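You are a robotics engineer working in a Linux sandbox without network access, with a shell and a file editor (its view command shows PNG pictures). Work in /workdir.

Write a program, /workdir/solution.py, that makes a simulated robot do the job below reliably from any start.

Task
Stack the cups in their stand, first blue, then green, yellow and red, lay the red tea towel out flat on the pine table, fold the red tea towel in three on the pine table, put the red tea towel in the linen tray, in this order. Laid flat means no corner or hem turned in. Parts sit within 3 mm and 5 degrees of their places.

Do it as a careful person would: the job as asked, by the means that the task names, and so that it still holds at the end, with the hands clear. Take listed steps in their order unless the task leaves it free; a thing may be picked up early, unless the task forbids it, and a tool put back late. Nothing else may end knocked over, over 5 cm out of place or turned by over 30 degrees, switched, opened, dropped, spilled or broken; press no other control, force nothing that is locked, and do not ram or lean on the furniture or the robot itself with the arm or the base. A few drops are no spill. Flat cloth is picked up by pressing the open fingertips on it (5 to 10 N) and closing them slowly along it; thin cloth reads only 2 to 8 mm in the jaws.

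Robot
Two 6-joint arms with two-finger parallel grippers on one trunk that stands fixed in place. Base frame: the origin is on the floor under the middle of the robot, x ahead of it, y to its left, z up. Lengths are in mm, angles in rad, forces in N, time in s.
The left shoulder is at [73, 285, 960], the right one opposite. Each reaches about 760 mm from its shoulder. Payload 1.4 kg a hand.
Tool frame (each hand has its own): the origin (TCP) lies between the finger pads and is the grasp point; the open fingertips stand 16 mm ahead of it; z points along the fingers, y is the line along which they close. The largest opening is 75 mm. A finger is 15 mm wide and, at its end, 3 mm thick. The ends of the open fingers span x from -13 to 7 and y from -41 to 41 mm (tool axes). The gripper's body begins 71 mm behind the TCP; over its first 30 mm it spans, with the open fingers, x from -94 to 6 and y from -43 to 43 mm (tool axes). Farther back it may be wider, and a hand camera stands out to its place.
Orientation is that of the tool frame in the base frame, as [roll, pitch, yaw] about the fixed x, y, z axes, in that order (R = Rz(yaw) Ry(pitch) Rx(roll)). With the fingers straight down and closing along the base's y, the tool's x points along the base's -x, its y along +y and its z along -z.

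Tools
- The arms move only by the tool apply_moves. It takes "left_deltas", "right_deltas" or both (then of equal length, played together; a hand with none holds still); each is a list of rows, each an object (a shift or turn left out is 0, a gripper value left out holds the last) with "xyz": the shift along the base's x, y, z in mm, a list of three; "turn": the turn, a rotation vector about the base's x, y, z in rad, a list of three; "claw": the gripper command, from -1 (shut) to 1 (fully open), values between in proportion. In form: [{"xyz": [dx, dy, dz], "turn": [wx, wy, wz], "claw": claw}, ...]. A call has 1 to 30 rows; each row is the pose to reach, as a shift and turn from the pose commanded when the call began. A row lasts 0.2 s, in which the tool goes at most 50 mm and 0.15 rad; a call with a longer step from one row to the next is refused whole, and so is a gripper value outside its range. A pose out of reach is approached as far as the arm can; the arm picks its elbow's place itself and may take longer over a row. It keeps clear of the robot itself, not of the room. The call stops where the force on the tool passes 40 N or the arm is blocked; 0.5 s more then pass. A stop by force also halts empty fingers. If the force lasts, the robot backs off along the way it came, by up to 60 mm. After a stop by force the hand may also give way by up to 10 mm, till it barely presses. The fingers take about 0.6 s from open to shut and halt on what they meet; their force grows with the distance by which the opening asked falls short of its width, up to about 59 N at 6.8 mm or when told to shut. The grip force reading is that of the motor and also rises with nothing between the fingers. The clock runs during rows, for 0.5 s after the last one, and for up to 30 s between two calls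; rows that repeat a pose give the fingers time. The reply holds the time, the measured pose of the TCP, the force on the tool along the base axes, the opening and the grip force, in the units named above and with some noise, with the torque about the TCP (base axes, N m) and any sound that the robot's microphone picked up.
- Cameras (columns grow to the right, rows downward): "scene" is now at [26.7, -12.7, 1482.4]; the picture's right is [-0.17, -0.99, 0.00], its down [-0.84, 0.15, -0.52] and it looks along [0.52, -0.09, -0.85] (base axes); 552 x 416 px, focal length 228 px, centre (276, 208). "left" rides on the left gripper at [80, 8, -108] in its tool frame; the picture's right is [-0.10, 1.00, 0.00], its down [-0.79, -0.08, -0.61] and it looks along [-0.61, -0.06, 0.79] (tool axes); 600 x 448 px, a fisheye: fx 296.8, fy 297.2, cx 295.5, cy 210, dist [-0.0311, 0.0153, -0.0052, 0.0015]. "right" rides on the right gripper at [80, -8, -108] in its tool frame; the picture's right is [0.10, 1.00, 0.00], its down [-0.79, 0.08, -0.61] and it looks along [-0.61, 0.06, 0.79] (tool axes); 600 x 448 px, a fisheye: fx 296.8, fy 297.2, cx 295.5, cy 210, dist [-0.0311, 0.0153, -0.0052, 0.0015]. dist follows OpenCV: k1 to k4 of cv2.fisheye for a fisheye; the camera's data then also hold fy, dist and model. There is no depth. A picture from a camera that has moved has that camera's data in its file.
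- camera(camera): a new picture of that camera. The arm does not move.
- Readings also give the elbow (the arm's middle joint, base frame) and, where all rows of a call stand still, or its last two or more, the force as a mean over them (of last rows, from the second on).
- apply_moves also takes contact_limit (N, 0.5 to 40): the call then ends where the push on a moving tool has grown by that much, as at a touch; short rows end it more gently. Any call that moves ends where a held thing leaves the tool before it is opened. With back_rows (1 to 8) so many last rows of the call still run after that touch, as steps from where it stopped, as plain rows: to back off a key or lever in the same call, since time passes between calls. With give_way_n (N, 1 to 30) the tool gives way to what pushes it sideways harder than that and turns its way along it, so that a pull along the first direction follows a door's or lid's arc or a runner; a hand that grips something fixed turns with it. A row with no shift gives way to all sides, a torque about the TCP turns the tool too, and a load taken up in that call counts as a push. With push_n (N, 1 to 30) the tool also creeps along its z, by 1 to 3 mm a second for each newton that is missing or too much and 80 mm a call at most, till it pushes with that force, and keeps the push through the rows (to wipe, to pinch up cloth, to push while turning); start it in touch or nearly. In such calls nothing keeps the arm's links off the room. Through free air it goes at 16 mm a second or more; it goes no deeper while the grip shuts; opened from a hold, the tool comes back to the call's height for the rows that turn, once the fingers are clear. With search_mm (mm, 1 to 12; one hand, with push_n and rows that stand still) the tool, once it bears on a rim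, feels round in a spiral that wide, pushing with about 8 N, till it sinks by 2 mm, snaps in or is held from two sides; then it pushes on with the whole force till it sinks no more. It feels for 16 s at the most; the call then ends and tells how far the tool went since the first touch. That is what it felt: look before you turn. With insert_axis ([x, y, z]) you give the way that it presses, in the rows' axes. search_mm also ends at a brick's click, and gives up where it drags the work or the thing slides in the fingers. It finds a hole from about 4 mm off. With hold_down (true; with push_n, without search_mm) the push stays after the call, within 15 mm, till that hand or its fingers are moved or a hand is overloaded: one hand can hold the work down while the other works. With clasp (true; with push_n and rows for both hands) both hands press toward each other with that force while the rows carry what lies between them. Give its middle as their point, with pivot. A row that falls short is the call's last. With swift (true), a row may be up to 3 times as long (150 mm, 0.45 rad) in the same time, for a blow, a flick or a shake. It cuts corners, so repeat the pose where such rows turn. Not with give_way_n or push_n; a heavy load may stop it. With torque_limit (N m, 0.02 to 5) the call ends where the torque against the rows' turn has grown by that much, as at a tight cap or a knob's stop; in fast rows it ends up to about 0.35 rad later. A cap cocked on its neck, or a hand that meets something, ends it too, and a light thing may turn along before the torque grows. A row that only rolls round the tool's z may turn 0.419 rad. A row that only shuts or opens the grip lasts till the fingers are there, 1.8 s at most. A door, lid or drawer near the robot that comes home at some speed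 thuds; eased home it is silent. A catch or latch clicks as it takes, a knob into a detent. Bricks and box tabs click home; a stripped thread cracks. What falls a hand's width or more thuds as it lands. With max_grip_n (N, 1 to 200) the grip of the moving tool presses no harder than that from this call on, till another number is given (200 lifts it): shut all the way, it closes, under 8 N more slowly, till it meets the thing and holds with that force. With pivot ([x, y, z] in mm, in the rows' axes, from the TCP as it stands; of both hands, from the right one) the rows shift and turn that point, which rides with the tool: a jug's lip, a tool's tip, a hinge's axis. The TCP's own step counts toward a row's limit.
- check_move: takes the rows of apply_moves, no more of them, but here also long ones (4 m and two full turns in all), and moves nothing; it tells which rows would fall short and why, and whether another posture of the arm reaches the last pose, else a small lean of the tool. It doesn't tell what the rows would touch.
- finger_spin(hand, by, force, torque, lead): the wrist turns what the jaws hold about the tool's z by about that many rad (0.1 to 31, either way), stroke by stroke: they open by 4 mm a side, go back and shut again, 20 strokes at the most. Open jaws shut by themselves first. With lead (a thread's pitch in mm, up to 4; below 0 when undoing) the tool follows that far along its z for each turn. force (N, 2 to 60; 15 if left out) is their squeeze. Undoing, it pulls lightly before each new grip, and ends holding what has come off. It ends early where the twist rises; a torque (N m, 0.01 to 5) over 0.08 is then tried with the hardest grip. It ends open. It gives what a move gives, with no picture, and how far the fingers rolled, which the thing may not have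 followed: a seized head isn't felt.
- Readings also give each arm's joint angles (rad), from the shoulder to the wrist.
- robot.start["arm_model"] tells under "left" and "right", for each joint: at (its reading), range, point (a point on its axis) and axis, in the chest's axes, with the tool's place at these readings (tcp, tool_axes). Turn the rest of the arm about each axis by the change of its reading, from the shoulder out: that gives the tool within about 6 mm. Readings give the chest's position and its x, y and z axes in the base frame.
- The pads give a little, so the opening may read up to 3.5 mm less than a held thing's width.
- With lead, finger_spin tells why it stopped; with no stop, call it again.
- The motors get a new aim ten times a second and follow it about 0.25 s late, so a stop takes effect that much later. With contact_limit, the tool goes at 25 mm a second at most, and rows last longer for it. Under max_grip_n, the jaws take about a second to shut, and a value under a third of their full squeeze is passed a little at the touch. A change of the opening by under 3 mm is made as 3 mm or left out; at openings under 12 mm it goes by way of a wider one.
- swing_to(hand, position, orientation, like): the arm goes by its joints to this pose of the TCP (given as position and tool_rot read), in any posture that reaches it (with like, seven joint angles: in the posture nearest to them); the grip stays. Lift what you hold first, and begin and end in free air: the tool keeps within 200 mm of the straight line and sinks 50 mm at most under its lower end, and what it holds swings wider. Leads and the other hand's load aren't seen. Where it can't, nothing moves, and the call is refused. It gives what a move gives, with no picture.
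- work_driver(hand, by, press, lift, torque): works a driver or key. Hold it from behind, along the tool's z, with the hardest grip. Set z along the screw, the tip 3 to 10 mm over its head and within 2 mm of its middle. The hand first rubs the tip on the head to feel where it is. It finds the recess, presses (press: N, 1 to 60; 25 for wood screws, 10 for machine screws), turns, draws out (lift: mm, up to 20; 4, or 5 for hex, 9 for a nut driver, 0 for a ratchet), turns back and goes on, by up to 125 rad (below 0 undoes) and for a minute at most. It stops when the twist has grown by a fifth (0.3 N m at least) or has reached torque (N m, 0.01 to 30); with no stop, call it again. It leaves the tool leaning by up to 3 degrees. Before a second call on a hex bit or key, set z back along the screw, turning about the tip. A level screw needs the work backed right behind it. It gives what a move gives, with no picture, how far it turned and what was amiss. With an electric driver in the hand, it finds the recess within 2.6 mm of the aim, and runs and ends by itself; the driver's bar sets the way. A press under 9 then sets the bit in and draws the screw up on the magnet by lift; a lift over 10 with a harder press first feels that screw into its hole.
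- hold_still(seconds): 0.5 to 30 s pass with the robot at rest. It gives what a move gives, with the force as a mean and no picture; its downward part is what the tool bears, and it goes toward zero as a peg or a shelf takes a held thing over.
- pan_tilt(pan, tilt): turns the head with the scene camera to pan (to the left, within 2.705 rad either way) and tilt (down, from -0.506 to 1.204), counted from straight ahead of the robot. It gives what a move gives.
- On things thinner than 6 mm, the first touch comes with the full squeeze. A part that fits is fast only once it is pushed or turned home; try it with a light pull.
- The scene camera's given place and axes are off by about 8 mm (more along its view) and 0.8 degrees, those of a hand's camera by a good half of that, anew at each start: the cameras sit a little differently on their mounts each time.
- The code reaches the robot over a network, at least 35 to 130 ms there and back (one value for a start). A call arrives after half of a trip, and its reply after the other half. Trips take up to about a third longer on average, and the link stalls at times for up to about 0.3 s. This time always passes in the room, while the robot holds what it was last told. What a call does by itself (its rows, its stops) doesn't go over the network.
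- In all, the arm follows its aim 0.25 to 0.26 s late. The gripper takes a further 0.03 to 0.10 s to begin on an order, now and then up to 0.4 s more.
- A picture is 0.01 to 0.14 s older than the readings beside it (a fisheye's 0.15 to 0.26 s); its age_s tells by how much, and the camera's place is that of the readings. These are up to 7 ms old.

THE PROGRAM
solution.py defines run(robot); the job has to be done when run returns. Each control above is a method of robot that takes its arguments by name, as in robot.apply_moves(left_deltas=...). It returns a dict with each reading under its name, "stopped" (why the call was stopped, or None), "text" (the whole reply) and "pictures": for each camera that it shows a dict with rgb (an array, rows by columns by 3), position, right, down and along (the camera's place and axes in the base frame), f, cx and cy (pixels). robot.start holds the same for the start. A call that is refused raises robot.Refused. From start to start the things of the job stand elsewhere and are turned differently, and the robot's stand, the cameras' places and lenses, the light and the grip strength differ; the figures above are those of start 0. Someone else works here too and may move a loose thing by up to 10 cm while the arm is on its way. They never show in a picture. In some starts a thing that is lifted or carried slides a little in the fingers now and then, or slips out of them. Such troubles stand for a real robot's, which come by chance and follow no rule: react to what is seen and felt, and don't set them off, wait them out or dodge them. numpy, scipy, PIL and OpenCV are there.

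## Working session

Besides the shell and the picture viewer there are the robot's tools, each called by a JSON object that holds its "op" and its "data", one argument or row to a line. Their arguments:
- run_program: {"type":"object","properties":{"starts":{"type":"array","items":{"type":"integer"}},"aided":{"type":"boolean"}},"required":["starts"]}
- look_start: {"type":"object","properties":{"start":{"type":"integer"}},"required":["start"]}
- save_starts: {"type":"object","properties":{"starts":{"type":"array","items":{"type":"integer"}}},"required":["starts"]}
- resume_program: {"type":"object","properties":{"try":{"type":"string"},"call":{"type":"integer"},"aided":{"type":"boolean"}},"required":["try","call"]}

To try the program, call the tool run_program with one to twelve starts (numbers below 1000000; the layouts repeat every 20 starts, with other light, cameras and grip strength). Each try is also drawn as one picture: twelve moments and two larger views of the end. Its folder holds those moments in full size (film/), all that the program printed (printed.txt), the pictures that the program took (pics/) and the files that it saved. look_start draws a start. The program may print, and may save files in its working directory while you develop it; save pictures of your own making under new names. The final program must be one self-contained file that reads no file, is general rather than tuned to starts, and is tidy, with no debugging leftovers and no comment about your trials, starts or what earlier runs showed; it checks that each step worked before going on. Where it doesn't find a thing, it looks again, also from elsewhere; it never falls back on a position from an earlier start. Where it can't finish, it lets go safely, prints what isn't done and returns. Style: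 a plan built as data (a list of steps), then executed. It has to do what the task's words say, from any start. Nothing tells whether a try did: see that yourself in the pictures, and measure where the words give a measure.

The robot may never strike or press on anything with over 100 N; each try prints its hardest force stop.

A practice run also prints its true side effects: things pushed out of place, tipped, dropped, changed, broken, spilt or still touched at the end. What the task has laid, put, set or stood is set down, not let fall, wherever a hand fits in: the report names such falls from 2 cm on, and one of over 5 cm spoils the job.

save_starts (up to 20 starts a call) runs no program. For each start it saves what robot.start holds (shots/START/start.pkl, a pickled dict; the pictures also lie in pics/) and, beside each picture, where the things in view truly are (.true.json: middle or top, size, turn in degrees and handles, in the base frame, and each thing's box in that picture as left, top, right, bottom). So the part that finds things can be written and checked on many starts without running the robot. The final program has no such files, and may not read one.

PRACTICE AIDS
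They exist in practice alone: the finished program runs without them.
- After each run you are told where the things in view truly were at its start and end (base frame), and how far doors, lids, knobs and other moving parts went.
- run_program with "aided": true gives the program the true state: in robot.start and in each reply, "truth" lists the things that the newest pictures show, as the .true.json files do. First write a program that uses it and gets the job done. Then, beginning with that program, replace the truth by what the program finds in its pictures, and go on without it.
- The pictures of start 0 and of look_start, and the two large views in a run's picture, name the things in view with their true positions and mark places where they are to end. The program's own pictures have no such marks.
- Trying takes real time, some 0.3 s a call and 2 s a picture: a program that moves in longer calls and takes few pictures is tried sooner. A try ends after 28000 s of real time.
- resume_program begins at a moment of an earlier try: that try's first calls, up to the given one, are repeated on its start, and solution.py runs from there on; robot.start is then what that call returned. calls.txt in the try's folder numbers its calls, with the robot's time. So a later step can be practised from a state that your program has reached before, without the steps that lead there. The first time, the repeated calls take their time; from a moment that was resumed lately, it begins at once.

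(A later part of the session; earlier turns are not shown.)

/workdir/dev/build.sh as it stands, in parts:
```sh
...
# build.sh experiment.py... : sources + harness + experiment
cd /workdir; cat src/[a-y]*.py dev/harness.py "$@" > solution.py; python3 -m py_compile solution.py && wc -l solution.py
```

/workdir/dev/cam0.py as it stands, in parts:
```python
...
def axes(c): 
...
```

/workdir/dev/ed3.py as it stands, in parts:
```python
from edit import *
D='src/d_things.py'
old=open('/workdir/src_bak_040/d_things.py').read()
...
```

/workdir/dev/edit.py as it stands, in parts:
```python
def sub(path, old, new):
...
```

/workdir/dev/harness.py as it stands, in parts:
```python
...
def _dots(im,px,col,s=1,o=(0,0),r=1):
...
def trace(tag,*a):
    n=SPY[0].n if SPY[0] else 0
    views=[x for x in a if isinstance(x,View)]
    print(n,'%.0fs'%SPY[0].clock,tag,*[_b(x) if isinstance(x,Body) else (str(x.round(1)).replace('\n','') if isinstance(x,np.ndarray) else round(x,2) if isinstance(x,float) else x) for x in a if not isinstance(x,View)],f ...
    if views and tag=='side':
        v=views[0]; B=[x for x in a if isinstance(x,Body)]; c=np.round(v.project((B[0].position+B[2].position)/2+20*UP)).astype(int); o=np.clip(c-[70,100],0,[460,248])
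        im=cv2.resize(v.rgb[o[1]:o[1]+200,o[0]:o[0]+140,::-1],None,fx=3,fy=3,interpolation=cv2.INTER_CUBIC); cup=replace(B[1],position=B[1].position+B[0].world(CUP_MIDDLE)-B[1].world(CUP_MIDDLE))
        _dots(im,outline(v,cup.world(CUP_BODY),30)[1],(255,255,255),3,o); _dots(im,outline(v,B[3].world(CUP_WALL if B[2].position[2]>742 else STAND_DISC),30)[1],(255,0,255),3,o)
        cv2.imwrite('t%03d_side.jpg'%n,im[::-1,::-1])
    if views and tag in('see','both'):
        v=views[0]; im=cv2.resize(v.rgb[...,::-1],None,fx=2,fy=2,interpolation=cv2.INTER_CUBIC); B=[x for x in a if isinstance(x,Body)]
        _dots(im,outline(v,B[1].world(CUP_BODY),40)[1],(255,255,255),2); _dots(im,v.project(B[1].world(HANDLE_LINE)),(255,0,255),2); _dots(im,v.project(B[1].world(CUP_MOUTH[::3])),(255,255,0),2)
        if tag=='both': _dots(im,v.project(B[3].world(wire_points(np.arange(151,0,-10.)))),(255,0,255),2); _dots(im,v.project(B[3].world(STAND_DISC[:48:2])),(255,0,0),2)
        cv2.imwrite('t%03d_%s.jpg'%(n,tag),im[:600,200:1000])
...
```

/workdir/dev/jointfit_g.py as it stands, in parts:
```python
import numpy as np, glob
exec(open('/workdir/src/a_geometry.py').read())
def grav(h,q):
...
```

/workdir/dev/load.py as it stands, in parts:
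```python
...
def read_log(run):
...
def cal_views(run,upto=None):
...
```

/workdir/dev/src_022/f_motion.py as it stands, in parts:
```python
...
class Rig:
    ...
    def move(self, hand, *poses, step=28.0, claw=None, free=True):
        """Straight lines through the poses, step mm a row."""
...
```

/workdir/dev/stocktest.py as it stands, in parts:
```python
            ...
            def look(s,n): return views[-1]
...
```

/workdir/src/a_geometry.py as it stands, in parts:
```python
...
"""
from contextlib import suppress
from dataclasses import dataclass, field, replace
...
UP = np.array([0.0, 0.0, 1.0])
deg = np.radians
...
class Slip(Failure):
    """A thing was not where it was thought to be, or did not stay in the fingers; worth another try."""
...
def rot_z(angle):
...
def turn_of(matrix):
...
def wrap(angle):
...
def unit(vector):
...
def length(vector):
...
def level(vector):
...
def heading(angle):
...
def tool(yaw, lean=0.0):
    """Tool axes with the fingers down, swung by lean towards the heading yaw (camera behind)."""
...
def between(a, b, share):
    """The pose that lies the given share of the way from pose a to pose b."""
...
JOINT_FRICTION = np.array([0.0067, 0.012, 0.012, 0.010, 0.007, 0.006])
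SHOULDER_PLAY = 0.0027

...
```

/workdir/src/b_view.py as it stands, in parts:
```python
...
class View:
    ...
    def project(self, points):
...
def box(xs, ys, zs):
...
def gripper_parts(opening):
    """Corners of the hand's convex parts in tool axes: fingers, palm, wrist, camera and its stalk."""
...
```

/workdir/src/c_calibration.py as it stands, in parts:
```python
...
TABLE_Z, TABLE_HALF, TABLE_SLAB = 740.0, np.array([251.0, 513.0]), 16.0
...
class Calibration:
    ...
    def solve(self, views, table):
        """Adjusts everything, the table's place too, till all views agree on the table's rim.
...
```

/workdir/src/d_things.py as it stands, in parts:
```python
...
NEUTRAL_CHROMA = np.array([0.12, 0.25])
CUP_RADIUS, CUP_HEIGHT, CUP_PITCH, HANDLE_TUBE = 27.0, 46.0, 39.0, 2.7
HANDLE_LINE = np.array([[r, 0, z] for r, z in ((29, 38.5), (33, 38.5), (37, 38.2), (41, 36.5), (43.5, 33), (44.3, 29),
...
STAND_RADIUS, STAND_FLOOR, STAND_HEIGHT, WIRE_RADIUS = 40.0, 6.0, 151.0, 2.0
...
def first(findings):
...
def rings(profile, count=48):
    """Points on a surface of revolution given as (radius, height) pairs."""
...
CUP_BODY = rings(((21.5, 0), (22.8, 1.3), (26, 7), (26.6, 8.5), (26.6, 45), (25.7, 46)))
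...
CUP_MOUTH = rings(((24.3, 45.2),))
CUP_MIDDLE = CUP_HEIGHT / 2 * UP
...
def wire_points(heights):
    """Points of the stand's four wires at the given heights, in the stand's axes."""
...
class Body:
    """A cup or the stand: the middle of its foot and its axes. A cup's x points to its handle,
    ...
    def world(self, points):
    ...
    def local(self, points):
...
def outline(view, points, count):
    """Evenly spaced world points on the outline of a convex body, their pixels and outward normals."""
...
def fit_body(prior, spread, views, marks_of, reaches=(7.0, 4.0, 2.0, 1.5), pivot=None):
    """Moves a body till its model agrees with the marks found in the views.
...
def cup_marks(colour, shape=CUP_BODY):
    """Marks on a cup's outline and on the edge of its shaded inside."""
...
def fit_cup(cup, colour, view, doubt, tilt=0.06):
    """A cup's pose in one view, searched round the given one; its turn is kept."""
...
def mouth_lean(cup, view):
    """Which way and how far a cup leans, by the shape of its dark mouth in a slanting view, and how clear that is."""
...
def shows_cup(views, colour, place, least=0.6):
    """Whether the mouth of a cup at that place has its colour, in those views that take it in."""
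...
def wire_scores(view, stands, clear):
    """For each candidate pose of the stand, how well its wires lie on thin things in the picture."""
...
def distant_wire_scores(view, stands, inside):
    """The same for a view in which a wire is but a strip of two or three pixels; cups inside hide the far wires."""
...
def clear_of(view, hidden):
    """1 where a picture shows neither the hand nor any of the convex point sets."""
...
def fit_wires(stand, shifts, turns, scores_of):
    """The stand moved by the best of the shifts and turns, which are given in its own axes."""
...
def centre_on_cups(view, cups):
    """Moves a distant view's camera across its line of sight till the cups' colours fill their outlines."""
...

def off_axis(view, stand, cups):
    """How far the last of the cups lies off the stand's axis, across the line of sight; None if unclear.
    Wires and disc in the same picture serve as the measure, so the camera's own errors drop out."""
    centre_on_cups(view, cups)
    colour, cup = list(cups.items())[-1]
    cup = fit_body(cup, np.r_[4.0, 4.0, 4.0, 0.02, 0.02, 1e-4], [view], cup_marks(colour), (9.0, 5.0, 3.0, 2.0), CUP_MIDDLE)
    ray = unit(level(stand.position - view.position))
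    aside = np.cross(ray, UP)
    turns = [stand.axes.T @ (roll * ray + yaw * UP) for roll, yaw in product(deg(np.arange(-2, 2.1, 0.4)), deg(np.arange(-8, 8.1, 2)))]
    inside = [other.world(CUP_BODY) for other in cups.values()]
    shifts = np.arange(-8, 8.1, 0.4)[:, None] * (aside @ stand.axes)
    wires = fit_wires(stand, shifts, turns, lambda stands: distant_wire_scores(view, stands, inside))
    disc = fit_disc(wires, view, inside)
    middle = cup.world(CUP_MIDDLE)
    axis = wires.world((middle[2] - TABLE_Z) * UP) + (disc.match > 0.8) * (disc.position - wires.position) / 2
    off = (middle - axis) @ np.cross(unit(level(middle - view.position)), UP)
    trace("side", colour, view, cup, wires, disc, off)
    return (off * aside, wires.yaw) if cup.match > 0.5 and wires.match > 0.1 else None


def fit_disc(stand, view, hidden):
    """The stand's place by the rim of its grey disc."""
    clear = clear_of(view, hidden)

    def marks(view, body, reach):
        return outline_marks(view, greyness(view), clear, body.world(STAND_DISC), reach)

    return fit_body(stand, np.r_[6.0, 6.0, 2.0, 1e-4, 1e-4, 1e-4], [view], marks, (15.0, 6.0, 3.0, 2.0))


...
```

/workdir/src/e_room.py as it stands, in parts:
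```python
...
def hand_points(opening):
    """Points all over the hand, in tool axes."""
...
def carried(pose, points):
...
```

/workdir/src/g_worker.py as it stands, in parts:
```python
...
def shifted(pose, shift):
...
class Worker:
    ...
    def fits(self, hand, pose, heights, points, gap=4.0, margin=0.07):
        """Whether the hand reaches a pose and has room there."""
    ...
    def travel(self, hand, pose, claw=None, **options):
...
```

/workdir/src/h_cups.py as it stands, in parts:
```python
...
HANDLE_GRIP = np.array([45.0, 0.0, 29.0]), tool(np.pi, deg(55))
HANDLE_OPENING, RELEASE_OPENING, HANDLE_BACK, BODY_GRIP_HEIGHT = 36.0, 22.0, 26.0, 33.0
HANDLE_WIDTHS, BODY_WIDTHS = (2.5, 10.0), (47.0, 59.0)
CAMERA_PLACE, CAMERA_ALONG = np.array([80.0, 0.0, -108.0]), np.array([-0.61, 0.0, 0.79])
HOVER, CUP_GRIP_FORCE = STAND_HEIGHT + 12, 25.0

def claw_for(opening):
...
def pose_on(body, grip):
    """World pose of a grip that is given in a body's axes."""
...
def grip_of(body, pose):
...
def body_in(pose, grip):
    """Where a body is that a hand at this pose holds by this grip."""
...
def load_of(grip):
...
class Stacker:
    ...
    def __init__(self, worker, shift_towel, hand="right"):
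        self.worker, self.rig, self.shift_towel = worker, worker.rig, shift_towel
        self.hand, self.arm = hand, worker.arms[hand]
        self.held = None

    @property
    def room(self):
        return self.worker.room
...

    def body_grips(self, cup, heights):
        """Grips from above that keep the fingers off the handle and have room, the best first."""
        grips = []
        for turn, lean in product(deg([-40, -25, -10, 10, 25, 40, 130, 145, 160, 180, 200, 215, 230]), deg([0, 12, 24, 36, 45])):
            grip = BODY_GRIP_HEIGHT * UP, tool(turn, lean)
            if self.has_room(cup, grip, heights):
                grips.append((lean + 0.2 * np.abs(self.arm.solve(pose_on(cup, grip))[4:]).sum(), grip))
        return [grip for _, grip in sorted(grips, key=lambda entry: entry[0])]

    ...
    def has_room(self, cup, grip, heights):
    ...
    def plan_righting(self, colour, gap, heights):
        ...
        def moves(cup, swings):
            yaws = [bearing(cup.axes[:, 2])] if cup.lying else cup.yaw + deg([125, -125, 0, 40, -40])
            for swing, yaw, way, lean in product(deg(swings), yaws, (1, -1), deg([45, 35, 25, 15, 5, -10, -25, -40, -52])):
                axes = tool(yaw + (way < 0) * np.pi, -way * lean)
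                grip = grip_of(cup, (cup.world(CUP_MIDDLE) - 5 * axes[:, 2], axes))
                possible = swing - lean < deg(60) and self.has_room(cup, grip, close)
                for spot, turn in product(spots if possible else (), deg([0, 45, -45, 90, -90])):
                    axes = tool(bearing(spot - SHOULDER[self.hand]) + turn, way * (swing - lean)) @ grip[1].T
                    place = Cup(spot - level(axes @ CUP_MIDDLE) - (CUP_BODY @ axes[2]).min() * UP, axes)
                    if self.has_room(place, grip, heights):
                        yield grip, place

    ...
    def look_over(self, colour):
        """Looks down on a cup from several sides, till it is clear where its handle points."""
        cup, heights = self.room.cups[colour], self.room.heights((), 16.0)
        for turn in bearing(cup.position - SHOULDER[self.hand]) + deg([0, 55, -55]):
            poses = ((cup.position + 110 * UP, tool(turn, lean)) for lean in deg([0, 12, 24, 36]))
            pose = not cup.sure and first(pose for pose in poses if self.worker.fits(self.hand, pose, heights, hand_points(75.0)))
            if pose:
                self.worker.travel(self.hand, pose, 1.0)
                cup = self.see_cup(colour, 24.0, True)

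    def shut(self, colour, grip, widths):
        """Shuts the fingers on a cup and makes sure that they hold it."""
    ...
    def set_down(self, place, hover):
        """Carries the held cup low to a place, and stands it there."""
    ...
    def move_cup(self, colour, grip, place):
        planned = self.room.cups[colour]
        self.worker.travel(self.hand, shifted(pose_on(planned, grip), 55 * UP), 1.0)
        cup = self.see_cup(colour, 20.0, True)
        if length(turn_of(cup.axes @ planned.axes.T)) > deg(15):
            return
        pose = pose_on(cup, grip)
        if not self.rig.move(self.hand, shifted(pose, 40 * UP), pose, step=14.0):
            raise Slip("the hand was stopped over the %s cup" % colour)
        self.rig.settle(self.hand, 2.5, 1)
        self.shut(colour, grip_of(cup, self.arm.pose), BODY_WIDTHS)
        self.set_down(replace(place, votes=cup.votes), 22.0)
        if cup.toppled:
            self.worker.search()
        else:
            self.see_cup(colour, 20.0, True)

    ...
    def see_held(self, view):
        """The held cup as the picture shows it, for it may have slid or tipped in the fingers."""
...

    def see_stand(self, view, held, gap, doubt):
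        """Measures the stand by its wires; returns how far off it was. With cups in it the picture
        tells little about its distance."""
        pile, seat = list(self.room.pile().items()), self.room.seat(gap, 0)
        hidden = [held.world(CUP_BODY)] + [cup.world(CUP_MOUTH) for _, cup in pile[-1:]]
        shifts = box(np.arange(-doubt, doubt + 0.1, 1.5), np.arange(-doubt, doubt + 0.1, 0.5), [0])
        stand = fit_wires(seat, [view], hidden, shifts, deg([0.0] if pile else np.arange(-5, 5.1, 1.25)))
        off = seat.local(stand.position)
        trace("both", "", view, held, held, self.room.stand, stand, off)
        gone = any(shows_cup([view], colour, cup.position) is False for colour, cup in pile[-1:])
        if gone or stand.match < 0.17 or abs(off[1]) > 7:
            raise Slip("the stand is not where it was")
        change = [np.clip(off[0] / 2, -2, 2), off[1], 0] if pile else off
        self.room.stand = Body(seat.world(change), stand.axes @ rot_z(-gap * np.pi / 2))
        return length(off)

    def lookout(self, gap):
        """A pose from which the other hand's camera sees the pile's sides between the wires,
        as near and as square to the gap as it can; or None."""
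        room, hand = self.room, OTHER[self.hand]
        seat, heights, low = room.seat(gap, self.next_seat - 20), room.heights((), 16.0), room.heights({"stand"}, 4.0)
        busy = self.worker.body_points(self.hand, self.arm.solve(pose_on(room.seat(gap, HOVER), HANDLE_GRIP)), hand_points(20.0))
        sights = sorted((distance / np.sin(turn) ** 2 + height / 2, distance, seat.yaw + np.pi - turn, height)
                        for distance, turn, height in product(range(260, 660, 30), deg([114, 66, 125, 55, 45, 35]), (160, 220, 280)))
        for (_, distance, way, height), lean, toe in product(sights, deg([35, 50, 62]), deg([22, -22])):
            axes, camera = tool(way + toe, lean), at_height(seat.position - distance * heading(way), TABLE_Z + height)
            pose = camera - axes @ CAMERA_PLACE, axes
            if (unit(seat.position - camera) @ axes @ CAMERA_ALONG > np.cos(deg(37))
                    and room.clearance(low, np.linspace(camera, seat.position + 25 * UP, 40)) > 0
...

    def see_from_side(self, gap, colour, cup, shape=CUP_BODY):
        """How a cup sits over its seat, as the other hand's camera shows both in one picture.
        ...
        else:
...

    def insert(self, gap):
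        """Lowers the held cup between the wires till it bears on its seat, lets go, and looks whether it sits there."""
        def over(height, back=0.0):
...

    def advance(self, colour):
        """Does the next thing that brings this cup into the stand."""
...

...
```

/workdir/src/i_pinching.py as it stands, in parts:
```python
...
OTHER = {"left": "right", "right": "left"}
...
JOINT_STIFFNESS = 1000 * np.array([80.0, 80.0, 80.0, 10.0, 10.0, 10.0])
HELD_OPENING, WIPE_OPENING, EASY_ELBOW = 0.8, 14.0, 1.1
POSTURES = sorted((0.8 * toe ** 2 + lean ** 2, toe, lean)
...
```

```bash
cd /workdir; python3 - <<'E'
import sys; sys.path.insert(0,'/workdir/dev')
from state import *
rows=[r for r in pickle.load(open('/tmp/seeerr.pkl','rb')) if r[7]<25]
C={}
for r in rows:
    if r[0] not in C: C[r[0]]=pickle.load(open('runs/%s/cal2.pkl'%r[0],'rb'))[0]
out=[]
for r in rows:
    q=r[5]; e=r[3]@heading(q[0]); out.append((C[r[0]]['joints']['right'][3],q[2],e,r[4],r[0][-3:],r[1],r[6][0],r[3][2],q[4]))
for o in sorted([o for o in out if o[1]<1.0],key=lambda o:(round(o[0],3),o[1])): print('j3 %.3f elbow %.2f radial %5.1f z %5.1f m %.2f F %5.1f sw %.2f'%(o[0],o[1],o[2],o[7],o[3],o[6],o[8]),o[4],o[5])
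E
```

```text
j3 -0.088 elbow 0.50 radial  -1.5 z  -1.1 m 0.86 F   8.4 sw -0.28 160 147
j3 -0.088 elbow 0.59 radial -18.7 z  -7.7 m 0.67 F   4.0 sw -0.01 160 136
j3 -0.088 elbow 0.67 radial  -4.6 z  -6.1 m 0.82 F   2.6 sw -0.01 160 109
j3 -0.088 elbow 0.69 radial   1.4 z  -5.4 m 0.83 F   0.2 sw -0.01 160 84
j3 -0.088 elbow 0.71 radial   6.8 z  -5.1 m 0.83 F   0.5 sw -0.02 160 32
j3 -0.088 elbow 0.71 radial   5.2 z  -3.1 m 0.82 F  -0.9 sw -0.01 160 58
j3 -0.088 elbow 0.74 radial  -3.8 z  -5.3 m 0.07 F  -8.8 sw 0.61 160 34
j3 -0.088 elbow 0.75 radial  23.3 z  -3.2 m 0.07 F  -7.2 sw 0.61 160 60
j3 -0.088 elbow 0.75 radial -10.8 z  -2.1 m 0.17 F  -6.8 sw 0.59 140 32
j3 -0.088 elbow 0.80 radial -10.0 z -12.3 m 0.95 F  -8.1 sw 0.60 140 55
j3 -0.088 elbow 0.84 radial   4.8 z  -7.8 m 0.82 F  -0.4 sw 0.15 160 138
j3 -0.088 elbow 0.85 radial  -3.9 z  -5.7 m 0.07 F  -7.3 sw 0.60 160 86
j3 -0.088 elbow 0.87 radial   0.7 z   1.3 m 0.90 F  -0.4 sw -0.22 140 92
j3 -0.042 elbow 0.54 radial  -0.9 z   8.2 m 0.93 F  -0.8 sw -0.07 130 57
j3 -0.042 elbow 0.70 radial  16.5 z   1.2 m 0.45 F  -7.9 sw -0.34 130 32
j3 -0.042 elbow 0.74 radial  -2.7 z   7.7 m 0.95 F  -0.6 sw 0.22 130 66
j3 -0.042 elbow 0.97 radial  -4.8 z   7.4 m 0.83 F  -0.2 sw 0.01 130 158
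j3 -0.035 elbow 0.42 radial  -1.6 z   7.8 m 0.94 F   3.9 sw -0.13 150 34
j3 -0.035 elbow 0.77 radial  -3.0 z   3.5 m 0.97 F  -0.6 sw 0.34 150 91
j3 -0.035 elbow 0.85 radial  -3.4 z   5.0 m 0.98 F  -0.9 sw -0.50 150 98
j3 -0.035 elbow 0.86 radial  -6.3 z   6.1 m 0.91 F  -0.1 sw 0.01 150 142
j3 -0.027 elbow 0.53 radial  -3.6 z   9.4 m 0.89 F   3.4 sw -0.02 172 129
j3 -0.027 elbow 0.92 radial  -4.8 z   7.2 m 0.89 F  -3.0 sw -0.01 172 118
j3 -0.027 elbow 0.93 radial  -2.4 z   6.0 m 0.93 F  -0.7 sw -0.02 172 41
j3 -0.020 elbow 0.42 radial  -3.4 z   7.2 m 0.90 F  -2.0 sw 0.06 148 114
j3 -0.020 elbow 0.57 radial  14.8 z  -1.3 m 0.50 F  -2.5 sw 0.00 148 32
j3 -0.020 elbow 0.68 radial   5.5 z   7.5 m 0.85 F  -2.0 sw 0.01 148 103
j3 -0.020 elbow 0.69 radial  -1.1 z   5.9 m 0.81 F  -0.5 sw 0.02 148 305
j3 -0.020 elbow 0.69 radial  -2.7 z   4.1 m 0.94 F   1.7 sw -0.70 148 168
j3 -0.020 elbow 0.71 radial  19.0 z   0.0 m 0.49 F  -5.6 sw 0.01 148 80
j3 -0.020 elbow 0.72 radial   4.0 z   6.8 m 0.86 F  -3.3 sw 0.01 148 55
j3 -0.020 elbow 0.79 radial  10.6 z  13.0 m 0.92 F  -0.6 sw 0.16 148 105
j3 -0.020 elbow 0.81 radial  14.0 z   5.7 m 0.26 F  -6.1 sw 0.04 148 57
j3 -0.020 elbow 0.96 radial  -2.8 z   7.6 m 0.85 F   0.9 sw 0.18 148 163
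j3 -0.020 elbow 0.98 radial  -1.0 z   5.8 m 0.82 F  -0.1 sw -0.17 148 210
j3 -0.018 elbow 0.55 radial   1.0 z   6.8 m 0.82 F   0.4 sw 0.09 145 50
j3 -0.018 elbow 0.66 radial  -0.6 z   8.7 m 0.89 F   4.1 sw 0.02 145 115
j3 -0.018 elbow 0.94 radial  -3.5 z   7.2 m 0.88 F  -5.0 sw -0.20 145 76
j3 -0.016 elbow 0.52 radial  -3.5 z   5.7 m 0.96 F   6.2 sw -0.46 151 32
j3 -0.016 elbow 0.56 radial  -6.1 z   6.6 m 0.88 F  -4.5 sw -0.08 151 64
j3 -0.014 elbow 0.59 radial  -5.2 z   6.3 m 0.89 F  -0.8 sw -0.08 131 65
j3 -0.014 elbow 0.64 radial  -3.4 z   4.4 m 0.96 F   3.0 sw -0.47 131 32
j3 -0.008 elbow 0.68 radial   2.2 z   8.3 m 0.95 F  -2.5 sw 0.18 138 45
j3 -0.008 elbow 0.87 radial   0.6 z   6.9 m 0.93 F   2.2 sw -0.10 138 53
j3 -0.006 elbow 0.87 radial  -5.4 z   5.9 m 0.89 F   0.7 sw -0.02 132 81
j3 -0.006 elbow 0.90 radial  -5.1 z   3.4 m 0.92 F   0.4 sw -0.02 132 40
j3 -0.004 elbow 0.70 radial  -8.6 z   4.0 m 0.87 F  -0.4 sw -0.10 149 105
j3 -0.003 elbow 0.47 radial   0.7 z   4.9 m 0.89 F  -2.2 sw 0.12 128 32
j3 -0.001 elbow 0.59 radial  -5.8 z   5.2 m 0.80 F  -2.0 sw 0.02 164 191
j3 -0.001 elbow 0.63 radial  -6.2 z   7.7 m 0.81 F  -0.6 sw 0.01 164 39
j3 0.003 elbow 0.91 radial  -4.0 z   3.9 m 0.96 F  -4.3 sw -0.30 127 129
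j3 0.005 elbow 0.93 radial  -5.6 z   5.7 m 0.88 F   2.7 sw -0.28 147 158
j3 0.009 elbow 0.54 radial  -4.4 z   6.4 m 0.90 F   7.0 sw 0.36 142 104
j3 0.009 elbow 0.54 radial  -4.6 z   7.0 m 0.82 F  -1.2 sw 0.00 142 75
j3 0.009 elbow 0.58 radial  -4.0 z   7.4 m 0.81 F  -1.8 sw 0.01 142 40
j3 0.009 elbow 0.74 radial  -3.7 z   7.1 m 0.92 F   5.8 sw 0.01 144 115
j3 0.009 elbow 0.82 radial  -5.1 z   6.2 m 0.82 F  -1.1 sw -0.01 142 162
j3 0.009 elbow 0.87 radial  -3.7 z   7.1 m 0.96 F  -0.8 sw -0.15 144 177
j3 0.009 elbow 0.89 radial  -3.0 z   7.2 m 0.93 F  -0.9 sw 0.17 144 40
j3 0.009 elbow 0.93 radial  -3.2 z   6.9 m 0.88 F  -0.9 sw -0.33 142 112
j3 0.014 elbow 0.79 radial  -7.7 z   5.6 m 0.95 F  -1.5 sw 0.04 134 128
j3 0.014 elbow 0.87 radial  -4.6 z   1.8 m 0.94 F  -4.9 sw 0.05 134 159
j3 0.021 elbow 0.55 radial  -4.4 z   5.2 m 0.96 F  -6.1 sw -0.20 121 32
j3 0.021 elbow 0.77 radial  -0.2 z   6.5 m 0.97 F  -3.6 sw 0.18 121 40
j3 0.021 elbow 0.77 radial  -3.5 z   5.0 m 0.97 F  -5.5 sw 0.05 121 86
j3 0.021 elbow 0.92 radial  -4.5 z   4.1 m 0.92 F  -2.6 sw -0.01 121 236
j3 0.025 elbow 0.59 radial  -6.2 z   6.9 m 0.80 F   0.9 sw 0.00 162 51
j3 0.025 elbow 0.62 radial  -7.0 z   4.4 m 0.78 F  -2.4 sw 0.00 162 39
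j3 0.025 elbow 0.87 radial  -4.5 z   3.9 m 0.92 F  -5.6 sw 0.53 162 82
j3 0.025 elbow 0.92 radial  -3.2 z   4.4 m 0.89 F   0.2 sw 0.17 162 131
j3 0.034 elbow 0.57 radial  -3.1 z   2.7 m 0.96 F  -4.4 sw -0.20 161 32
j3 0.034 elbow 0.75 radial   0.3 z   2.0 m 0.93 F  -0.8 sw -0.20 161 122
j3 0.034 elbow 0.81 radial  -0.8 z   3.8 m 0.98 F   0.2 sw 0.17 161 39
j3 0.034 elbow 0.92 radial  -2.5 z   1.4 m 0.88 F  -4.0 sw -0.01 161 156
j3 0.039 elbow 0.71 radial  -3.8 z   4.0 m 0.70 F  -1.1 sw -0.18 137 83
j3 0.039 elbow 0.94 radial -10.2 z   2.9 m 0.95 F  -1.9 sw 0.34 137 75
j3 0.042 elbow 0.64 radial  -8.5 z   4.5 m 0.95 F   0.8 sw -0.20 141 32
j3 0.042 elbow 0.77 radial   0.6 z   3.5 m 0.94 F   5.0 sw -0.10 141 112
j3 0.042 elbow 0.78 radial  -6.1 z   4.7 m 0.93 F  -1.3 sw 0.18 141 40
j3 0.042 elbow 0.89 radial  -8.2 z   2.6 m 0.77 F  -3.6 sw -0.02 141 138
j3 0.056 elbow 0.56 radial  -1.7 z   2.8 m 0.94 F  -4.5 sw 0.65 143 62
j3 0.056 elbow 0.87 radial  -1.8 z   2.3 m 0.96 F   0.2 sw -0.23 143 55
j3 0.056 elbow 0.91 radial  -4.5 z   4.1 m 0.82 F   0.0 sw 0.08 143 269
j3 0.056 elbow 0.98 radial  -4.1 z   2.9 m 0.88 F   3.7 sw 0.07 143 127
j3 0.068 elbow 0.56 radial -18.3 z  -2.0 m 0.99 F   5.2 sw -0.09 166 45
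j3 0.068 elbow 0.59 radial  -2.3 z   4.0 m 0.81 F  -6.1 sw -0.00 166 39
j3 0.068 elbow 0.74 radial  -7.2 z   2.7 m 0.98 F  -5.8 sw -0.01 166 43
j3 0.074 elbow 0.56 radial   3.2 z   6.3 m 0.83 F  -5.5 sw -0.01 146 39
```

```bash
cd /workdir/dev; cat > /tmp/ed2.py <<'E'
import sys; sys.path.insert(0,'/workdir/dev')
from edit import *
between('src/d_things.py','def off_axis(','def fit_disc(','''def stand_from_side(view, stand, cups):
    """By how much the stand has to be shifted along its x, and turned, to lie round the last of the
    cups as a view from the side shows it; None if unclear. The camera's own errors drop out."""
    centre_on_cups(view, cups)
    colour, held = list(cups.items())[-1]
    cup = fit_body(held, np.r_[4.0, 4.0, 4.0, 0.02, 0.02, 1e-4], [view], cup_marks(colour), (9.0, 5.0, 3.0, 2.0), CUP_MIDDLE)
    middle, inside = cup.world(CUP_MIDDLE), [other.world(CUP_BODY) for other in cups.values()]
    ray = unit(level(middle - view.position))
    aside = np.cross(ray, UP)
    turns = [stand.axes.T @ (roll * ray + yaw * UP) for roll, yaw in product(deg(np.arange(-2, 2.1, 0.4)), deg(np.arange(-8, 8.1, 2)))]
    shifts = np.arange(-8, 8.1, 0.4)[:, None] * (aside @ stand.axes)
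    wires = fit_wires(stand, shifts, turns, lambda stands: distant_wire_scores(view, stands, inside))
    disc = fit_disc(wires, view, inside)
    axis = wires.world((middle[2] - TABLE_Z) * UP) + (disc.match > 0.8) * (disc.position - wires.position) / 2
    shift = (axis - middle + held.world(CUP_MIDDLE) - stand.position) @ aside / (stand.axes[:, 0] @ aside) + HANDLE_BLUR
    trace("side", colour, view, cup, wires, disc, shift)
    return (shift, wrap(wires.yaw - stand.yaw)) if cup.match > 0.5 and wires.match > 0.1 else None


''')
sub('src/d_things.py','CUP_RADIUS, CUP_HEIGHT, CUP_PITCH, HANDLE_TUBE = 27.0, 46.0, 39.0, 2.7','CUP_RADIUS, CUP_HEIGHT, CUP_PITCH, HANDLE_TUBE, HANDLE_BLUR = 27.0, 46.0, 39.0, 2.7, 0.5')
H='src/h_cups.py'
between(H,'    def see_stand(','    def lookout(','''    def see_stand(self, view, held, gap, doubt, sharp):
        """Measures the stand by its wires and the top cup's mouth. The picture tells less about its
        distance, the more cups are in it; sharp tells that another camera will measure that."""
        pile, seat = list(self.room.pile().items()), self.room.seat(gap, 0)
        view.clear = clear_of(view, [held.world(CUP_BODY)])
        clear = clear_of(view, [cup.world(CUP_MOUTH) for _, cup in pile[-1:]])
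        shifts = box(np.arange(-doubt, doubt + 0.1, 1.5), np.arange(-doubt, doubt + 0.1, 0.5), [0])
        stand = fit_wires(seat, shifts, deg(np.arange(-6, 6.1, 1.5))[:, None] * UP, lambda stands: wire_scores(view, stands, clear))
        (depth, aside, _), turn = seat.local(stand.position), wrap(stand.yaw - seat.yaw)
        trace("both", "", view, held, held, self.room.stand, stand, seat.local(stand.position), np.degrees(turn))
        if stand.match < 0.17 or abs(aside) > 7:
            raise Slip("the stand is not where it was")
        for colour, cup in pile[-1:]:
            top = fit_cup(cup, colour, view, 10.0, 0.03)
            mouth = seat.local(top.world(CUP_HEIGHT * UP))[1]
            trace("mouth", top.match, mouth)
            if top.match > 0.4 and abs(mouth - aside) < 4:
                aside = mouth + np.clip(aside - mouth, -2, 2) / 2
            elif shows_cup([view], colour, cup.position, 0.3) is False:
                raise Slip("the stand is not where it was")
            depth, turn = depth / 2 if abs(depth) > 5 or not sharp else 0.0, 0.0
        self.shift_stand(gap, [depth, aside, 0], turn)

    def shift_stand(self, gap, shift, turn):
        self.room.stand = Body(self.room.seat(gap, 0).world(shift), rot_z(self.room.stand.yaw + turn))

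''')
between(H,'    def see_from_side(','    def advance(','''    def over(self, gap, grip, height, back=0.0):
        """The hand's pose with the cup at a height on the stand's axis, or drawn back from there."""
        seat = self.room.seat(gap, height)
        return shifted(pose_on(seat, grip), back * seat.axes[:, 0])

    def centre(self, gap, sharp):
        """Brings the held cup right over the stand; returns the grip in which it really lies."""
        for doubt in (9.0, 6.0, 3.0):
            view = self.rig.look(self.hand)
            held = self.see_held(view)
            self.see_stand(view, held, gap, doubt, sharp)
            grip = grip_of(held, view.tool)
            self.rig.move(self.hand, self.over(gap, grip, HOVER), step=8.0)
            if length(self.room.seat(gap, 0).local(held.position)[:2]) < 3.5:
                break
        return grip

    def sink(self, gap, grip, height):
        """Comes down on a height between the wires, again and again till friction leaves the cup on the axis."""
        for rise in (25, 14, 14, 14):
            moved = self.rig.move(self.hand, self.over(gap, grip, height + rise), self.over(gap, grip, height), step=7.0)
            miss = self.room.seat(gap, height).local(body_in(self.arm.pose, grip).position)
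            trace("lower", height, miss, self.arm.force)
            if not moved or length(miss) > 7.5 or self.arm.opening < HANDLE_WIDTHS[0]:
                self.rig.move(self.hand, self.over(gap, grip, HOVER + 10), step=9.0, free=False)
                raise Slip("the cup does not go into the stand")
            if length(miss[:2]) < 0.9:
                return

    def align(self, gap, grip):
        """Corrects the stand's distance by what the other hand's camera shows; returns how far off it was."""
        view, cups = self.rig.look(OTHER[self.hand]), {**self.room.pile(), self.held[0]: body_in(self.arm.pose, grip)}
        view.clear = clear_of(view, [carried(self.arm.pose, part) for part in gripper_parts(self.arm.opening)[:5]])
        shift, turn = stand_from_side(view, self.room.seat(gap, 0), cups) or (0.0, 0.0)
        trust = 0.9 if abs(shift) > 2.5 or not self.room.stacked else 0.55
        self.shift_stand(gap, [trust * np.clip(shift, -6, 6), 0, 0], np.clip(turn, -0.06, 0.06) / 2)
        return abs(shift)

    def release(self, gap, grip):
        """Lets the cup down on its seat, and looks whether it sits level there."""
        colour, seat = self.held[0], self.next_seat
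        self.rig.move(self.hand, self.over(gap, grip, seat + 3), step=4.0, free=False)
        trace("lower", seat + 3, self.room.seat(gap, seat + 3).local(body_in(self.arm.pose, grip).position), self.arm.force)
        self.held = None
        self.worker.grip(self.hand, claw_for(RELEASE_OPENING))
        self.rig.move(self.hand, self.over(gap, grip, seat + 3, HANDLE_BACK), self.over(gap, grip, seat + 60, HANDLE_BACK + 20), step=12.0)
        view = self.rig.look(self.hand)
        lean, clearness = mouth_lean(self.room.seat(gap, seat), view)
        trace("LEAN", colour, np.degrees(lean), clearness)
        if clearness < 0.6:
            raise Slip("the %s cup is not seen on its seat" % colour)
        return length(lean - SEATED_LEAN) < deg(3.2)

    def insert(self, gap):
        """Lowers the held cup between the wires on to its seat. One that perches is taken up again."""
        (colour, grip, _), seat = self.held, self.next_seat
        self.worker.travel(self.hand, self.over(gap, grip, HOVER + 10), without={colour}, load=load_of(grip))
        lookout = self.lookout(gap)
        trace("LOOKOUT", lookout and lookout[0])
        if lookout:
            self.worker.travel(OTHER[self.hand], lookout, -0.9)
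        for tries_left in range(3, -1, -1):
            grip = self.centre(gap, bool(lookout))
            self.sink(gap, grip, seat + 16)
            for _ in range(3 if lookout else 0):
                off = self.align(gap, grip)
                self.sink(gap, grip, seat + 16)
                if off < 1.8:
                    break
            if self.release(gap, grip) or not tries_left:
                break
            self.rig.move(self.hand, self.over(gap, grip, seat + 5, HANDLE_BACK), self.over(gap, grip, seat + 5), step=9.0)
            self.shut(colour, (grip[0], HANDLE_GRIP[1]), HANDLE_WIDTHS)
            self.rig.move(self.hand, self.over(gap, grip, HOVER + 10), step=9.0, free=False)
        self.rig.move(self.hand, self.over(gap, grip, HOVER + 10, HANDLE_BACK + 20), step=20.0, claw=1.0)
        self.room.stacked[colour] = gap
        del self.room.cups[colour]

''')
sub(H,'HOVER, CUP_GRIP_FORCE = STAND_HEIGHT + 12, 25.0','HOVER, CUP_GRIP_FORCE, SEATED_LEAN = STAND_HEIGHT + 12, 25.0, deg([-2.8, 0.0, 0.0])')
sub(H,'''        self.held = None

    @property
    def room(self):''','''        self.held, self.failed = None, deque(maxlen=3)

    @property
    def room(self):''')
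sub('src/a_geometry.py','from contextlib import suppress','from collections import deque\nfrom contextlib import suppress')
sub(H,'''                grips.append((lean + 0.2 * np.abs(self.arm.solve(pose_on(cup, grip))[4:]).sum(), grip))
''','''                grips.append((lean + self.strain(pose_on(cup, grip)), grip))
''')
sub(H,'''    def body_grips(self''','''    def strain(self, pose):
        """How poor a pose is: for a twisted wrist, a stretched arm, or as the like of one that has failed."""
        q = self.arm.solve(pose)
        return 0.2 * np.abs(q[4:]).sum() + 2 * max(EASY_ELBOW - 0.15 - q[2], 0) + 3 * self.has_failed(pose)

    def has_failed(self, pose):
        return any(length(pose[0] - position) < 30 and length(turn_of(pose[1] @ axes.T)) < deg(28) for position, axes in self.failed)

    def body_grips(self''')
sub(H,'possible = swing - lean < deg(60) and self.has_room(cup, grip, close)','possible = swing - lean < deg(60) and self.has_room(cup, grip, close) and not self.has_failed(pose_on(cup, grip))')
sub(H,'''            poses = ((cup.position + 110 * UP, tool(turn, lean)) for lean in deg([0, 12, 24, 36]))
            pose = not cup.sure and first(pose for pose in poses if self.worker.fits(self.hand, pose, heights, hand_points(75.0)))
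''','''            poses = sorted(((cup.position + 110 * UP, tool(turn, lean)) for lean in deg([0, 12, 24, 36])),
                           key=lambda pose: np.arccos(-pose[1][2, 2]) + self.strain(pose))
            pose = not cup.sure and first(pose for pose in poses if self.worker.fits(self.hand, pose, heights, hand_points(75.0)))
''')
sub(H,'''        planned = self.room.cups[colour]
        self.worker.travel(''','''        planned = self.room.cups[colour]
        self.failed.append(pose_on(planned, grip))
        self.worker.travel(''')
sub(H,'''        self.set_down(replace(place, votes=cup.votes), 22.0)
''','''        self.failed.clear()
        self.set_down(replace(place, votes=cup.votes), 22.0)
''')
sub('src/i_pinching.py','HELD_OPENING, WIPE_OPENING, EASY_ELBOW = 0.8, 14.0, 1.1','HELD_OPENING, WIPE_OPENING = 0.8, 14.0')
sub('src/a_geometry.py','SHOULDER_PLAY = 0.0027','SHOULDER_PLAY, EASY_ELBOW = 0.0027, 1.1')
between('dev/harness.py',"    if views and tag=='side':","    if views and tag in('see'","""    if views and tag=='side':
        v=views[0]; B=[x for x in a if isinstance(x,Body)]; c=np.round(v.project(B[1].position+75*UP)).astype(int); o=np.clip(c-[70,110],0,[460,228])
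        im=cv2.resize(v.rgb[o[1]:o[1]+220,o[0]:o[0]+140,::-1],None,fx=3,fy=3,interpolation=cv2.INTER_CUBIC)
        _dots(im,outline(v,B[0].world(CUP_BODY),30)[1],(255,255,255),3,o); _dots(im,v.project(B[1].world(wire_points(np.arange(151,0,-12.)))),(255,0,255),3,o)
        cv2.imwrite('t%03d_side.jpg'%n,im[::-1,::-1])
""")
E
python3 /tmp/ed2.py; cd ..; grep -n "def find_cup" -B3 -A5 src/d_things.py | head; python3 - <<'E'
import sys,re; sys.path.insert(0,'/workdir/dev')
from state import *
import os
for d in sorted(glob.glob('runs/0[234]*_start*')):
    run=d.split('/')[-1]
    if not os.path.exists(d+'/log.pk2') or not os.path.exists(d+'/cal2.pkl'): continue
    log=read_log(run)
    hit=[n for n,e in enumerate(log) if e and e[2].get('pictures') and any('stacking' in t['name'] and t['tilt']>150 for t in e[2].get('truth') or [])]
    if hit: print(run,hit[0],hit[-1],len(hit))
E
```

```text
331-    return find_spots(plan, grid, 24, 38, 52)
332-
333-
334:def find_cup(colour, views, table):
335-    """A cup anywhere on the table, if need be only as a spot of its colour; or None."""
336-    spots = cup_spots(colour, views, table)
337-    return first(cup_at(spot, colour, views) for spot in spots) or first(Cup(spot + 3 * UP) for spot in spots)
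338-
339-
039_start149 138 841 291
```

```bash
cd /workdir; cat > dev/hollow.py <<'E'
import sys,re; sys.path.insert(0,'/workdir/dev')
from state import *
def hollow(cup,view):
    rim,inside=(view.look(view.light,cup.world(rings(((r,CUP_HEIGHT),),32))) for r in (25.5,19.0))
    return np.median(rim-inside)
out=[]
for d in sorted(glob.glob('runs/039_*')+glob.glob('runs/040_*')):
    run=d.split('/')[-1]; L=[]
    for line in open(d+'/trace.txt'):
        m=re.match(r'(\d+) \d+s see (\w+) \[(.*?)\].*?\[(.*?)\] y(\S+) t(\S+) m(\S+) (True|False)',line)
        if m and float(m[7])>.55 and float(m[6])<8: L.append((int(m[1]),m[2],np.array(m[4].split(),float),deg(float(m[5]))))
    log,V,cal,_=cal_views(run,{l[0] for l in L})
    for n,c,p,y in L:
        v=V[n]; T=[t for t in v.truth or [] if 'stacking' in t['name']]
        if not T: continue
        t=min(T,key=lambda t:length(t['centre']-p)); cup=fit_cup(Body(p,rot_z(y)),c,v,0.,.1)
        out.append((hollow(cup,v),run[-3:],n,c,t['tilt'],np.degrees(np.arccos(unit(v.position-p-46*UP)[2]))))
for o in sorted(out)[:24]: print('%.2f'%o[0],*o[1:5],'%.0f'%o[5])
print(len(out),np.percentile([o[0] for o in out],[5,25,50]))
print([o for o in out if o[4]>100])
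E
python3 dev/hollow.py; grep -n "cup_at yellow\|found yellow" runs/039_start149/trace.txt | sed -n 1,40p | cut -c1-150
```

```text
0.00 164 96 green 0 95
0.03 148 182 blue 0 97
0.04 166 59 blue 0 95
0.04 148 273 yellow 0 96
0.04 142 168 yellow 0 95
0.06 166 156 yellow 0 96
0.06 149 168 yellow 180 43
0.06 164 124 yellow 0 95
0.06 161 128 yellow 0 96
0.07 149 158 yellow 180 27
0.07 149 253 yellow 180 67
0.07 149 172 yellow 180 67
0.08 149 199 yellow 180 67
0.08 151 110 yellow 0 96
0.08 149 226 yellow 180 68
0.08 160 218 yellow 0 97
0.09 145 90 green 0 97
0.09 145 56 blue 0 97
0.09 161 45 blue 0 96
0.09 162 137 yellow 0 95
0.09 161 86 green 0 95
0.10 172 433 red 0 97
0.10 145 121 yellow 0 97
0.10 147 106 green 0 96
323 [0.09 0.23 0.82]
[(np.float32(0.068903685), '149', 158, 'yellow', 180, np.float64(26.994345251903834)), (np.float32(0.225101), '149', 160, 'yellow', 180, np.float64(39.12074111668886)), (np.float32(0.05821228), '149', 168, 'yellow', 180, np.float64(42.63525279160679)), (np.float32(0.07212734), '149', 172, 'yellow', 180, np.float64(67.3966084390306)), (np.float32(0.07548976), '149', 199, 'yellow', 180, np.float64(67.08965035775704)), (np.float32(0.07798886), '149', 226, 'yellow', 180, np.float64(67.74427326289428)), (np.float32(0.07093668), '149', 253, 'yellow', 180, np.float64(66.7086222817868)), (np.float32(0.22759771), '149', 255, 'yellow', 180, np.float64(96.82988570192123)), (np.float32(0.20838785), '149', 531, 'red', 180, np.float64(29.211212904689607)), (np.float32(0.2750113), '149', 538, 'red', 180, np.float64(32.73026257934737)), (np.float32(0.27255464), '149', 542, 'red', 180, np.float64(67.59098077082663)), (np.float32(0.24868059), '149', 569, 'red', 180, np.float64(32.934238813340684)), (np.float32(0.22791123), '149', 576, 'red', 180, np.float64(33.25937845721109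)), (np.float32(0.2947073), '149', 580, 'red', 180, np.float64(67.73537964918717)), (np.float32(0.17247248), '149', 607, 'red', 180, np.float64(33.037969539085616)), (np.float32(0.27621508), '149', 614, 'red', 180, np.float64(33.17874624289172)), (np.float32(0.28084445), '149', 618, 'red', 180, np.float64(67.43063154616294)), (np.float32(0.18202758), '149', 620, 'red', 180, np.float64(96.95216995728187))]
4:29 27s cup_at yellow [ 375.2 -219.5  740. ] 0.74 [0.68, 0.7, 0.74, 0.74, 0.78, 0.92, 0.98, 0.98, 0.99]
5:29 27s cup_at yellow [ 375.2 -219.5  740. ] 0.84 [0.77, 0.79, 0.85, 0.88, 0.9, 0.92, 0.94, 0.96, 0.98]
6:29 27s cup_at yellow [ 375.2 -219.5  740. ] 0.48 [0.4, 0.42, 0.47, 0.49, 0.52, 0.56, 0.6, 0.65, 0.71]
7:29 27s cup_at yellow [ 375.2 -219.5  740. ] 0.49 [0.33, 0.44, 0.51, 0.54, 0.58, 0.6, 0.77, 0.77, 0.83]
8:29 27s cup_at yellow [ 375.2 -219.5  740. ] 0.49 [0.29, 0.49, 0.5, 0.51, 0.52, 0.53, 0.58, 0.59, 0.83]
9:29 27s cup_at yellow [ 375.2 -219.5  740. ] 0.47 [0.31, 0.41, 0.45, 0.51, 0.52, 0.6, 0.9, 0.9, 0.9]
10:29 27s cup_at yellow [ 375.2 -219.5  740. ] 0.63 [0.41, 0.6, 0.62, 0.67, 0.67, 0.77, 0.85, 0.9, 0.94]
11:29 27s cup_at yellow [ 375.2 -219.5  740. ] 0.66 [0.56, 0.58, 0.6, 0.6, 0.62, 0.62, 0.81, 0.83, 0.85]
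12:29 27s cup_at yellow [ 375.2 -219.5  740. ] 0.76 [0.62, 0.62, 0.65, 0.69, 0.71, 0.77, 0.79, 0.81, 0.9]
13:29 27s cup_at yellow [ 375.2 -219.5  740. ] 0.77 [0.6, 0.73, 0.75, 0.85, 0.85, 0.85, 0.88, 0.94, 0.96]
14:29 27s cup_at yellow [ 375.2 -219.5  740. ] 0.83 [0.38, 0.38, 0.41, 0.58, 0.85, 0.92, 0.92, 0.94, 0.94]
15:29 27s cup_at yellow [ 375.2 -219.5  740. ] 0.71 [0.5, 0.53, 0.57, 0.6, 0.6, 0.69, 0.77, 0.83, 0.94]
16:29 27s cup_at yellow [ 375.2 -219.5  740. ] 0.66 [0.38, 0.58, 0.62, 0.64, 0.67, 0.67, 0.69, 0.7, 0.71]
17:29 27s cup_at yellow [ 375.2 -219.5  740. ] 0.55 [0.44, 0.46, 0.5, 0.53, 0.56, 0.58, 0.65, 0.68, 0.71]
23:29 27s found yellow [ 375.3 -217.3  791.3] y132 t175.2 m0.84 True
48:71 136s cup_at yellow [ 386.5 -339.5  740. ] 0.4 [0.38, 0.39, 0.41, 0.41, 0.42, 0.46]
49:71 136s cup_at yellow [ 386.5 -339.5  740. ] 0.83 [0.33, 0.33, 0.71, 0.83, 0.98, 0.98]
50:71 136s cup_at yellow [ 386.5 -339.5  740. ] 0.93 [0.54, 0.78, 0.96, 0.97, 0.98, 0.98]
51:71 136s cup_at yellow [ 386.5 -339.5  740. ] 0.8 [0.5, 0.52, 0.58, 0.72, 0.9, 0.98]
52:71 136s cup_at yellow [ 386.5 -339.5  740. ] 0.65 [0.25, 0.27, 0.5, 0.62, 0.66, 0.79]
53:71 136s cup_at yellow [ 386.5 -339.5  740. ] 0.73 [0.6, 0.69, 0.75, 0.77, 0.79, 0.9]
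54:71 136s cup_at yellow [ 386.5 -339.5  740. ] 0.66 [0.54, 0.56, 0.62, 0.75, 0.79, 0.85]
55:71 136s cup_at yellow [ 386.5 -339.5  740. ] 0.93 [0.19, 0.6, 0.96, 0.97, 0.98, 0.98]
56:71 136s cup_at yellow [ 386.5 -339.5  740. ] 0.94 [0.48, 0.48, 0.96, 0.97, 0.98, 1.0]
57:71 136s cup_at yellow [ 386.5 -339.5  740. ] 0.9 [0.48, 0.5, 0.87, 0.92, 0.94, 0.98]
58:71 136s cup_at yellow [ 386.5 -339.5  740. ] 0.66 [0.36, 0.58, 0.67, 0.74, 0.75, 0.79]
59:71 136s cup_at yellow [ 386.5 -339.5  740. ] 0.69 [0.45, 0.64, 0.65, 0.65, 0.79, 0.81]
60:71 136s cup_at yellow [ 386.5 -339.5  740. ] 0.42 [0.34, 0.38, 0.4, 0.49, 0.52, 0.53]
61:71 136s cup_at yellow [ 386.5 -339.5  740. ] 0.81 [0.42, 0.44, 0.47, 0.82, 0.96, 0.98]
67:71 136s found yellow [ 374.2 -342.1  765. ] y-1 t90.4 m0.94 True
127:155 291s cup_at yellow [ 466.5 -340.   740. ] 0.81 [0.44, 0.64, 0.82, 0.82, 0.87, 0.98]
132:155 291s found yellow [ 467.6 -341.5  743.7] y-28 t1.5 m0.81 False
153:196 361s cup_at yellow [ 486.5 -340.2  740. ] 0.85 [0.53, 0.59, 0.79, 0.88, 0.89, 0.89, 0.94]
158:196 361s found yellow [ 488.5 -343.3  743.5] y176 t0.8 m0.85 True
169:223 399s cup_at yellow [ 486.5 -340.2  740. ] 0.84 [0.67, 0.78, 0.86, 0.9, 0.96]
174:223 399s found yellow [ 488.7 -341.7  743.4] y176 t1.2 m0.84 True
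185:250 436s cup_at yellow [ 486.5 -340.2  740. ] 0.85 [0.57, 0.62, 0.81, 0.86, 0.88, 0.91, 0.93]
190:250 436s found yellow [ 488.1 -343.4  743.5] y176 t0.8 m0.85 True
```

```bash
cd /workdir; cat >> dev/hollow.py <<'E'
U=sorted(o for o in out if o[4]<100 and o[5]<75); print([(round(float(o[0]),2),*o[1:4]) for o in U[:14]])
E
python3 dev/hollow.py | tail -1; cat dev/tilted.py | head -40; cat dev/stocktest.py
```

```text
[(0.55, '147', 104, 'green'), (0.58, '140', 132, 'green'), (0.6, '164', 32, 'green'), (0.65, '172', 72, 'blue'), (0.66, '142', 75, 'blue'), (0.67, '145', 115, 'yellow'), (0.67, '160', 239, 'red'), (0.68, '143', 158, 'yellow'), (0.68, '166', 150, 'yellow'), (0.69, '150', 199, 'yellow'), (0.7, '145', 76, 'green'), (0.7, '148', 260, 'yellow'), (0.7, '143', 239, 'yellow'), (0.7, '166', 57, 'blue')]
import sys; sys.path.insert(0,'/workdir/dev')
from load import *
for a in sys.argv[1:]:
    run,lo,hi,colour=a.split(':'); log,V,cal,table=cal_views(run,set(range(int(lo),int(hi)+1))); views=list(V.values())
    spot=cup_spots(colour,views,table)[0]; out=[]
    for k in range(6):
        TR.clear(); c=cup_in_stance(rot(deg(14)*heading(k*np.pi/3)),spot,colour,views,0.1); out.append('%.2f t%.0f'%(TR[0][3],np.degrees(c.tilt)))
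    TR.clear(); [cup_in_stance(s,spot,colour,views) for s in TOPPLED_STANCES]
    T=[t for v in views for t in v.truth or [] if 'stacking' in t['name'] and length(level(np.array(t['centre'])-spot))<45]
    print(a,spot.round(),out,'toppled',np.max([x[3] for x in TR]).round(2),T and T[-1]['tilt'])
exec(open('/workdir/dev/load.py').read())
import resource
for run in sys.argv[1:]:
    log,V,cal,table=cal_views(run,range(1,28)); views=[v for v in V.values()]
    views=views[:[v.name for v in views].index('scene')+1]
    tr={t['name']+str(t.get('centre',''))[:0]+str(k):t for v in views[-1:] for k,t in enumerate(v.truth or [])}
    for sel in (views,views[6:]):
        w=Worker.__new__(Worker); w.room=Room(table); TR.clear(); t=time.time()
        miss=w.take_stock(sel); print(run,len(sel),'missing',miss,'%.1fs'%(time.time()-t),'heap',(w.room.heap>0).sum()*16,'sure',[int(c.sure) for c in w.room.cups.values()],
            'cup',' '.join('%s%.2f'%(a[1][0],a[3]) for a in TR if a[0]=='cup_at'),'stand',['%.2f'%np.median([b.match for b in a[2:]]) for a in TR if a[0]=='stand_at'],end=' ')
        class R:
            def look(s,n): return views[-1]
        w.rig=R(); t=time.time(); TR.clear(); print(w.all_in_place(),[a[2][0] for a in TR if a[0]=='fill'],TR[-1][1][0] if TR[-1][0]=='standspots' else '','%.1fs'%(time.time()-t))
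print(resource.getrusage(resource.RUSAGE_SELF).ru_maxrss//1024)
```

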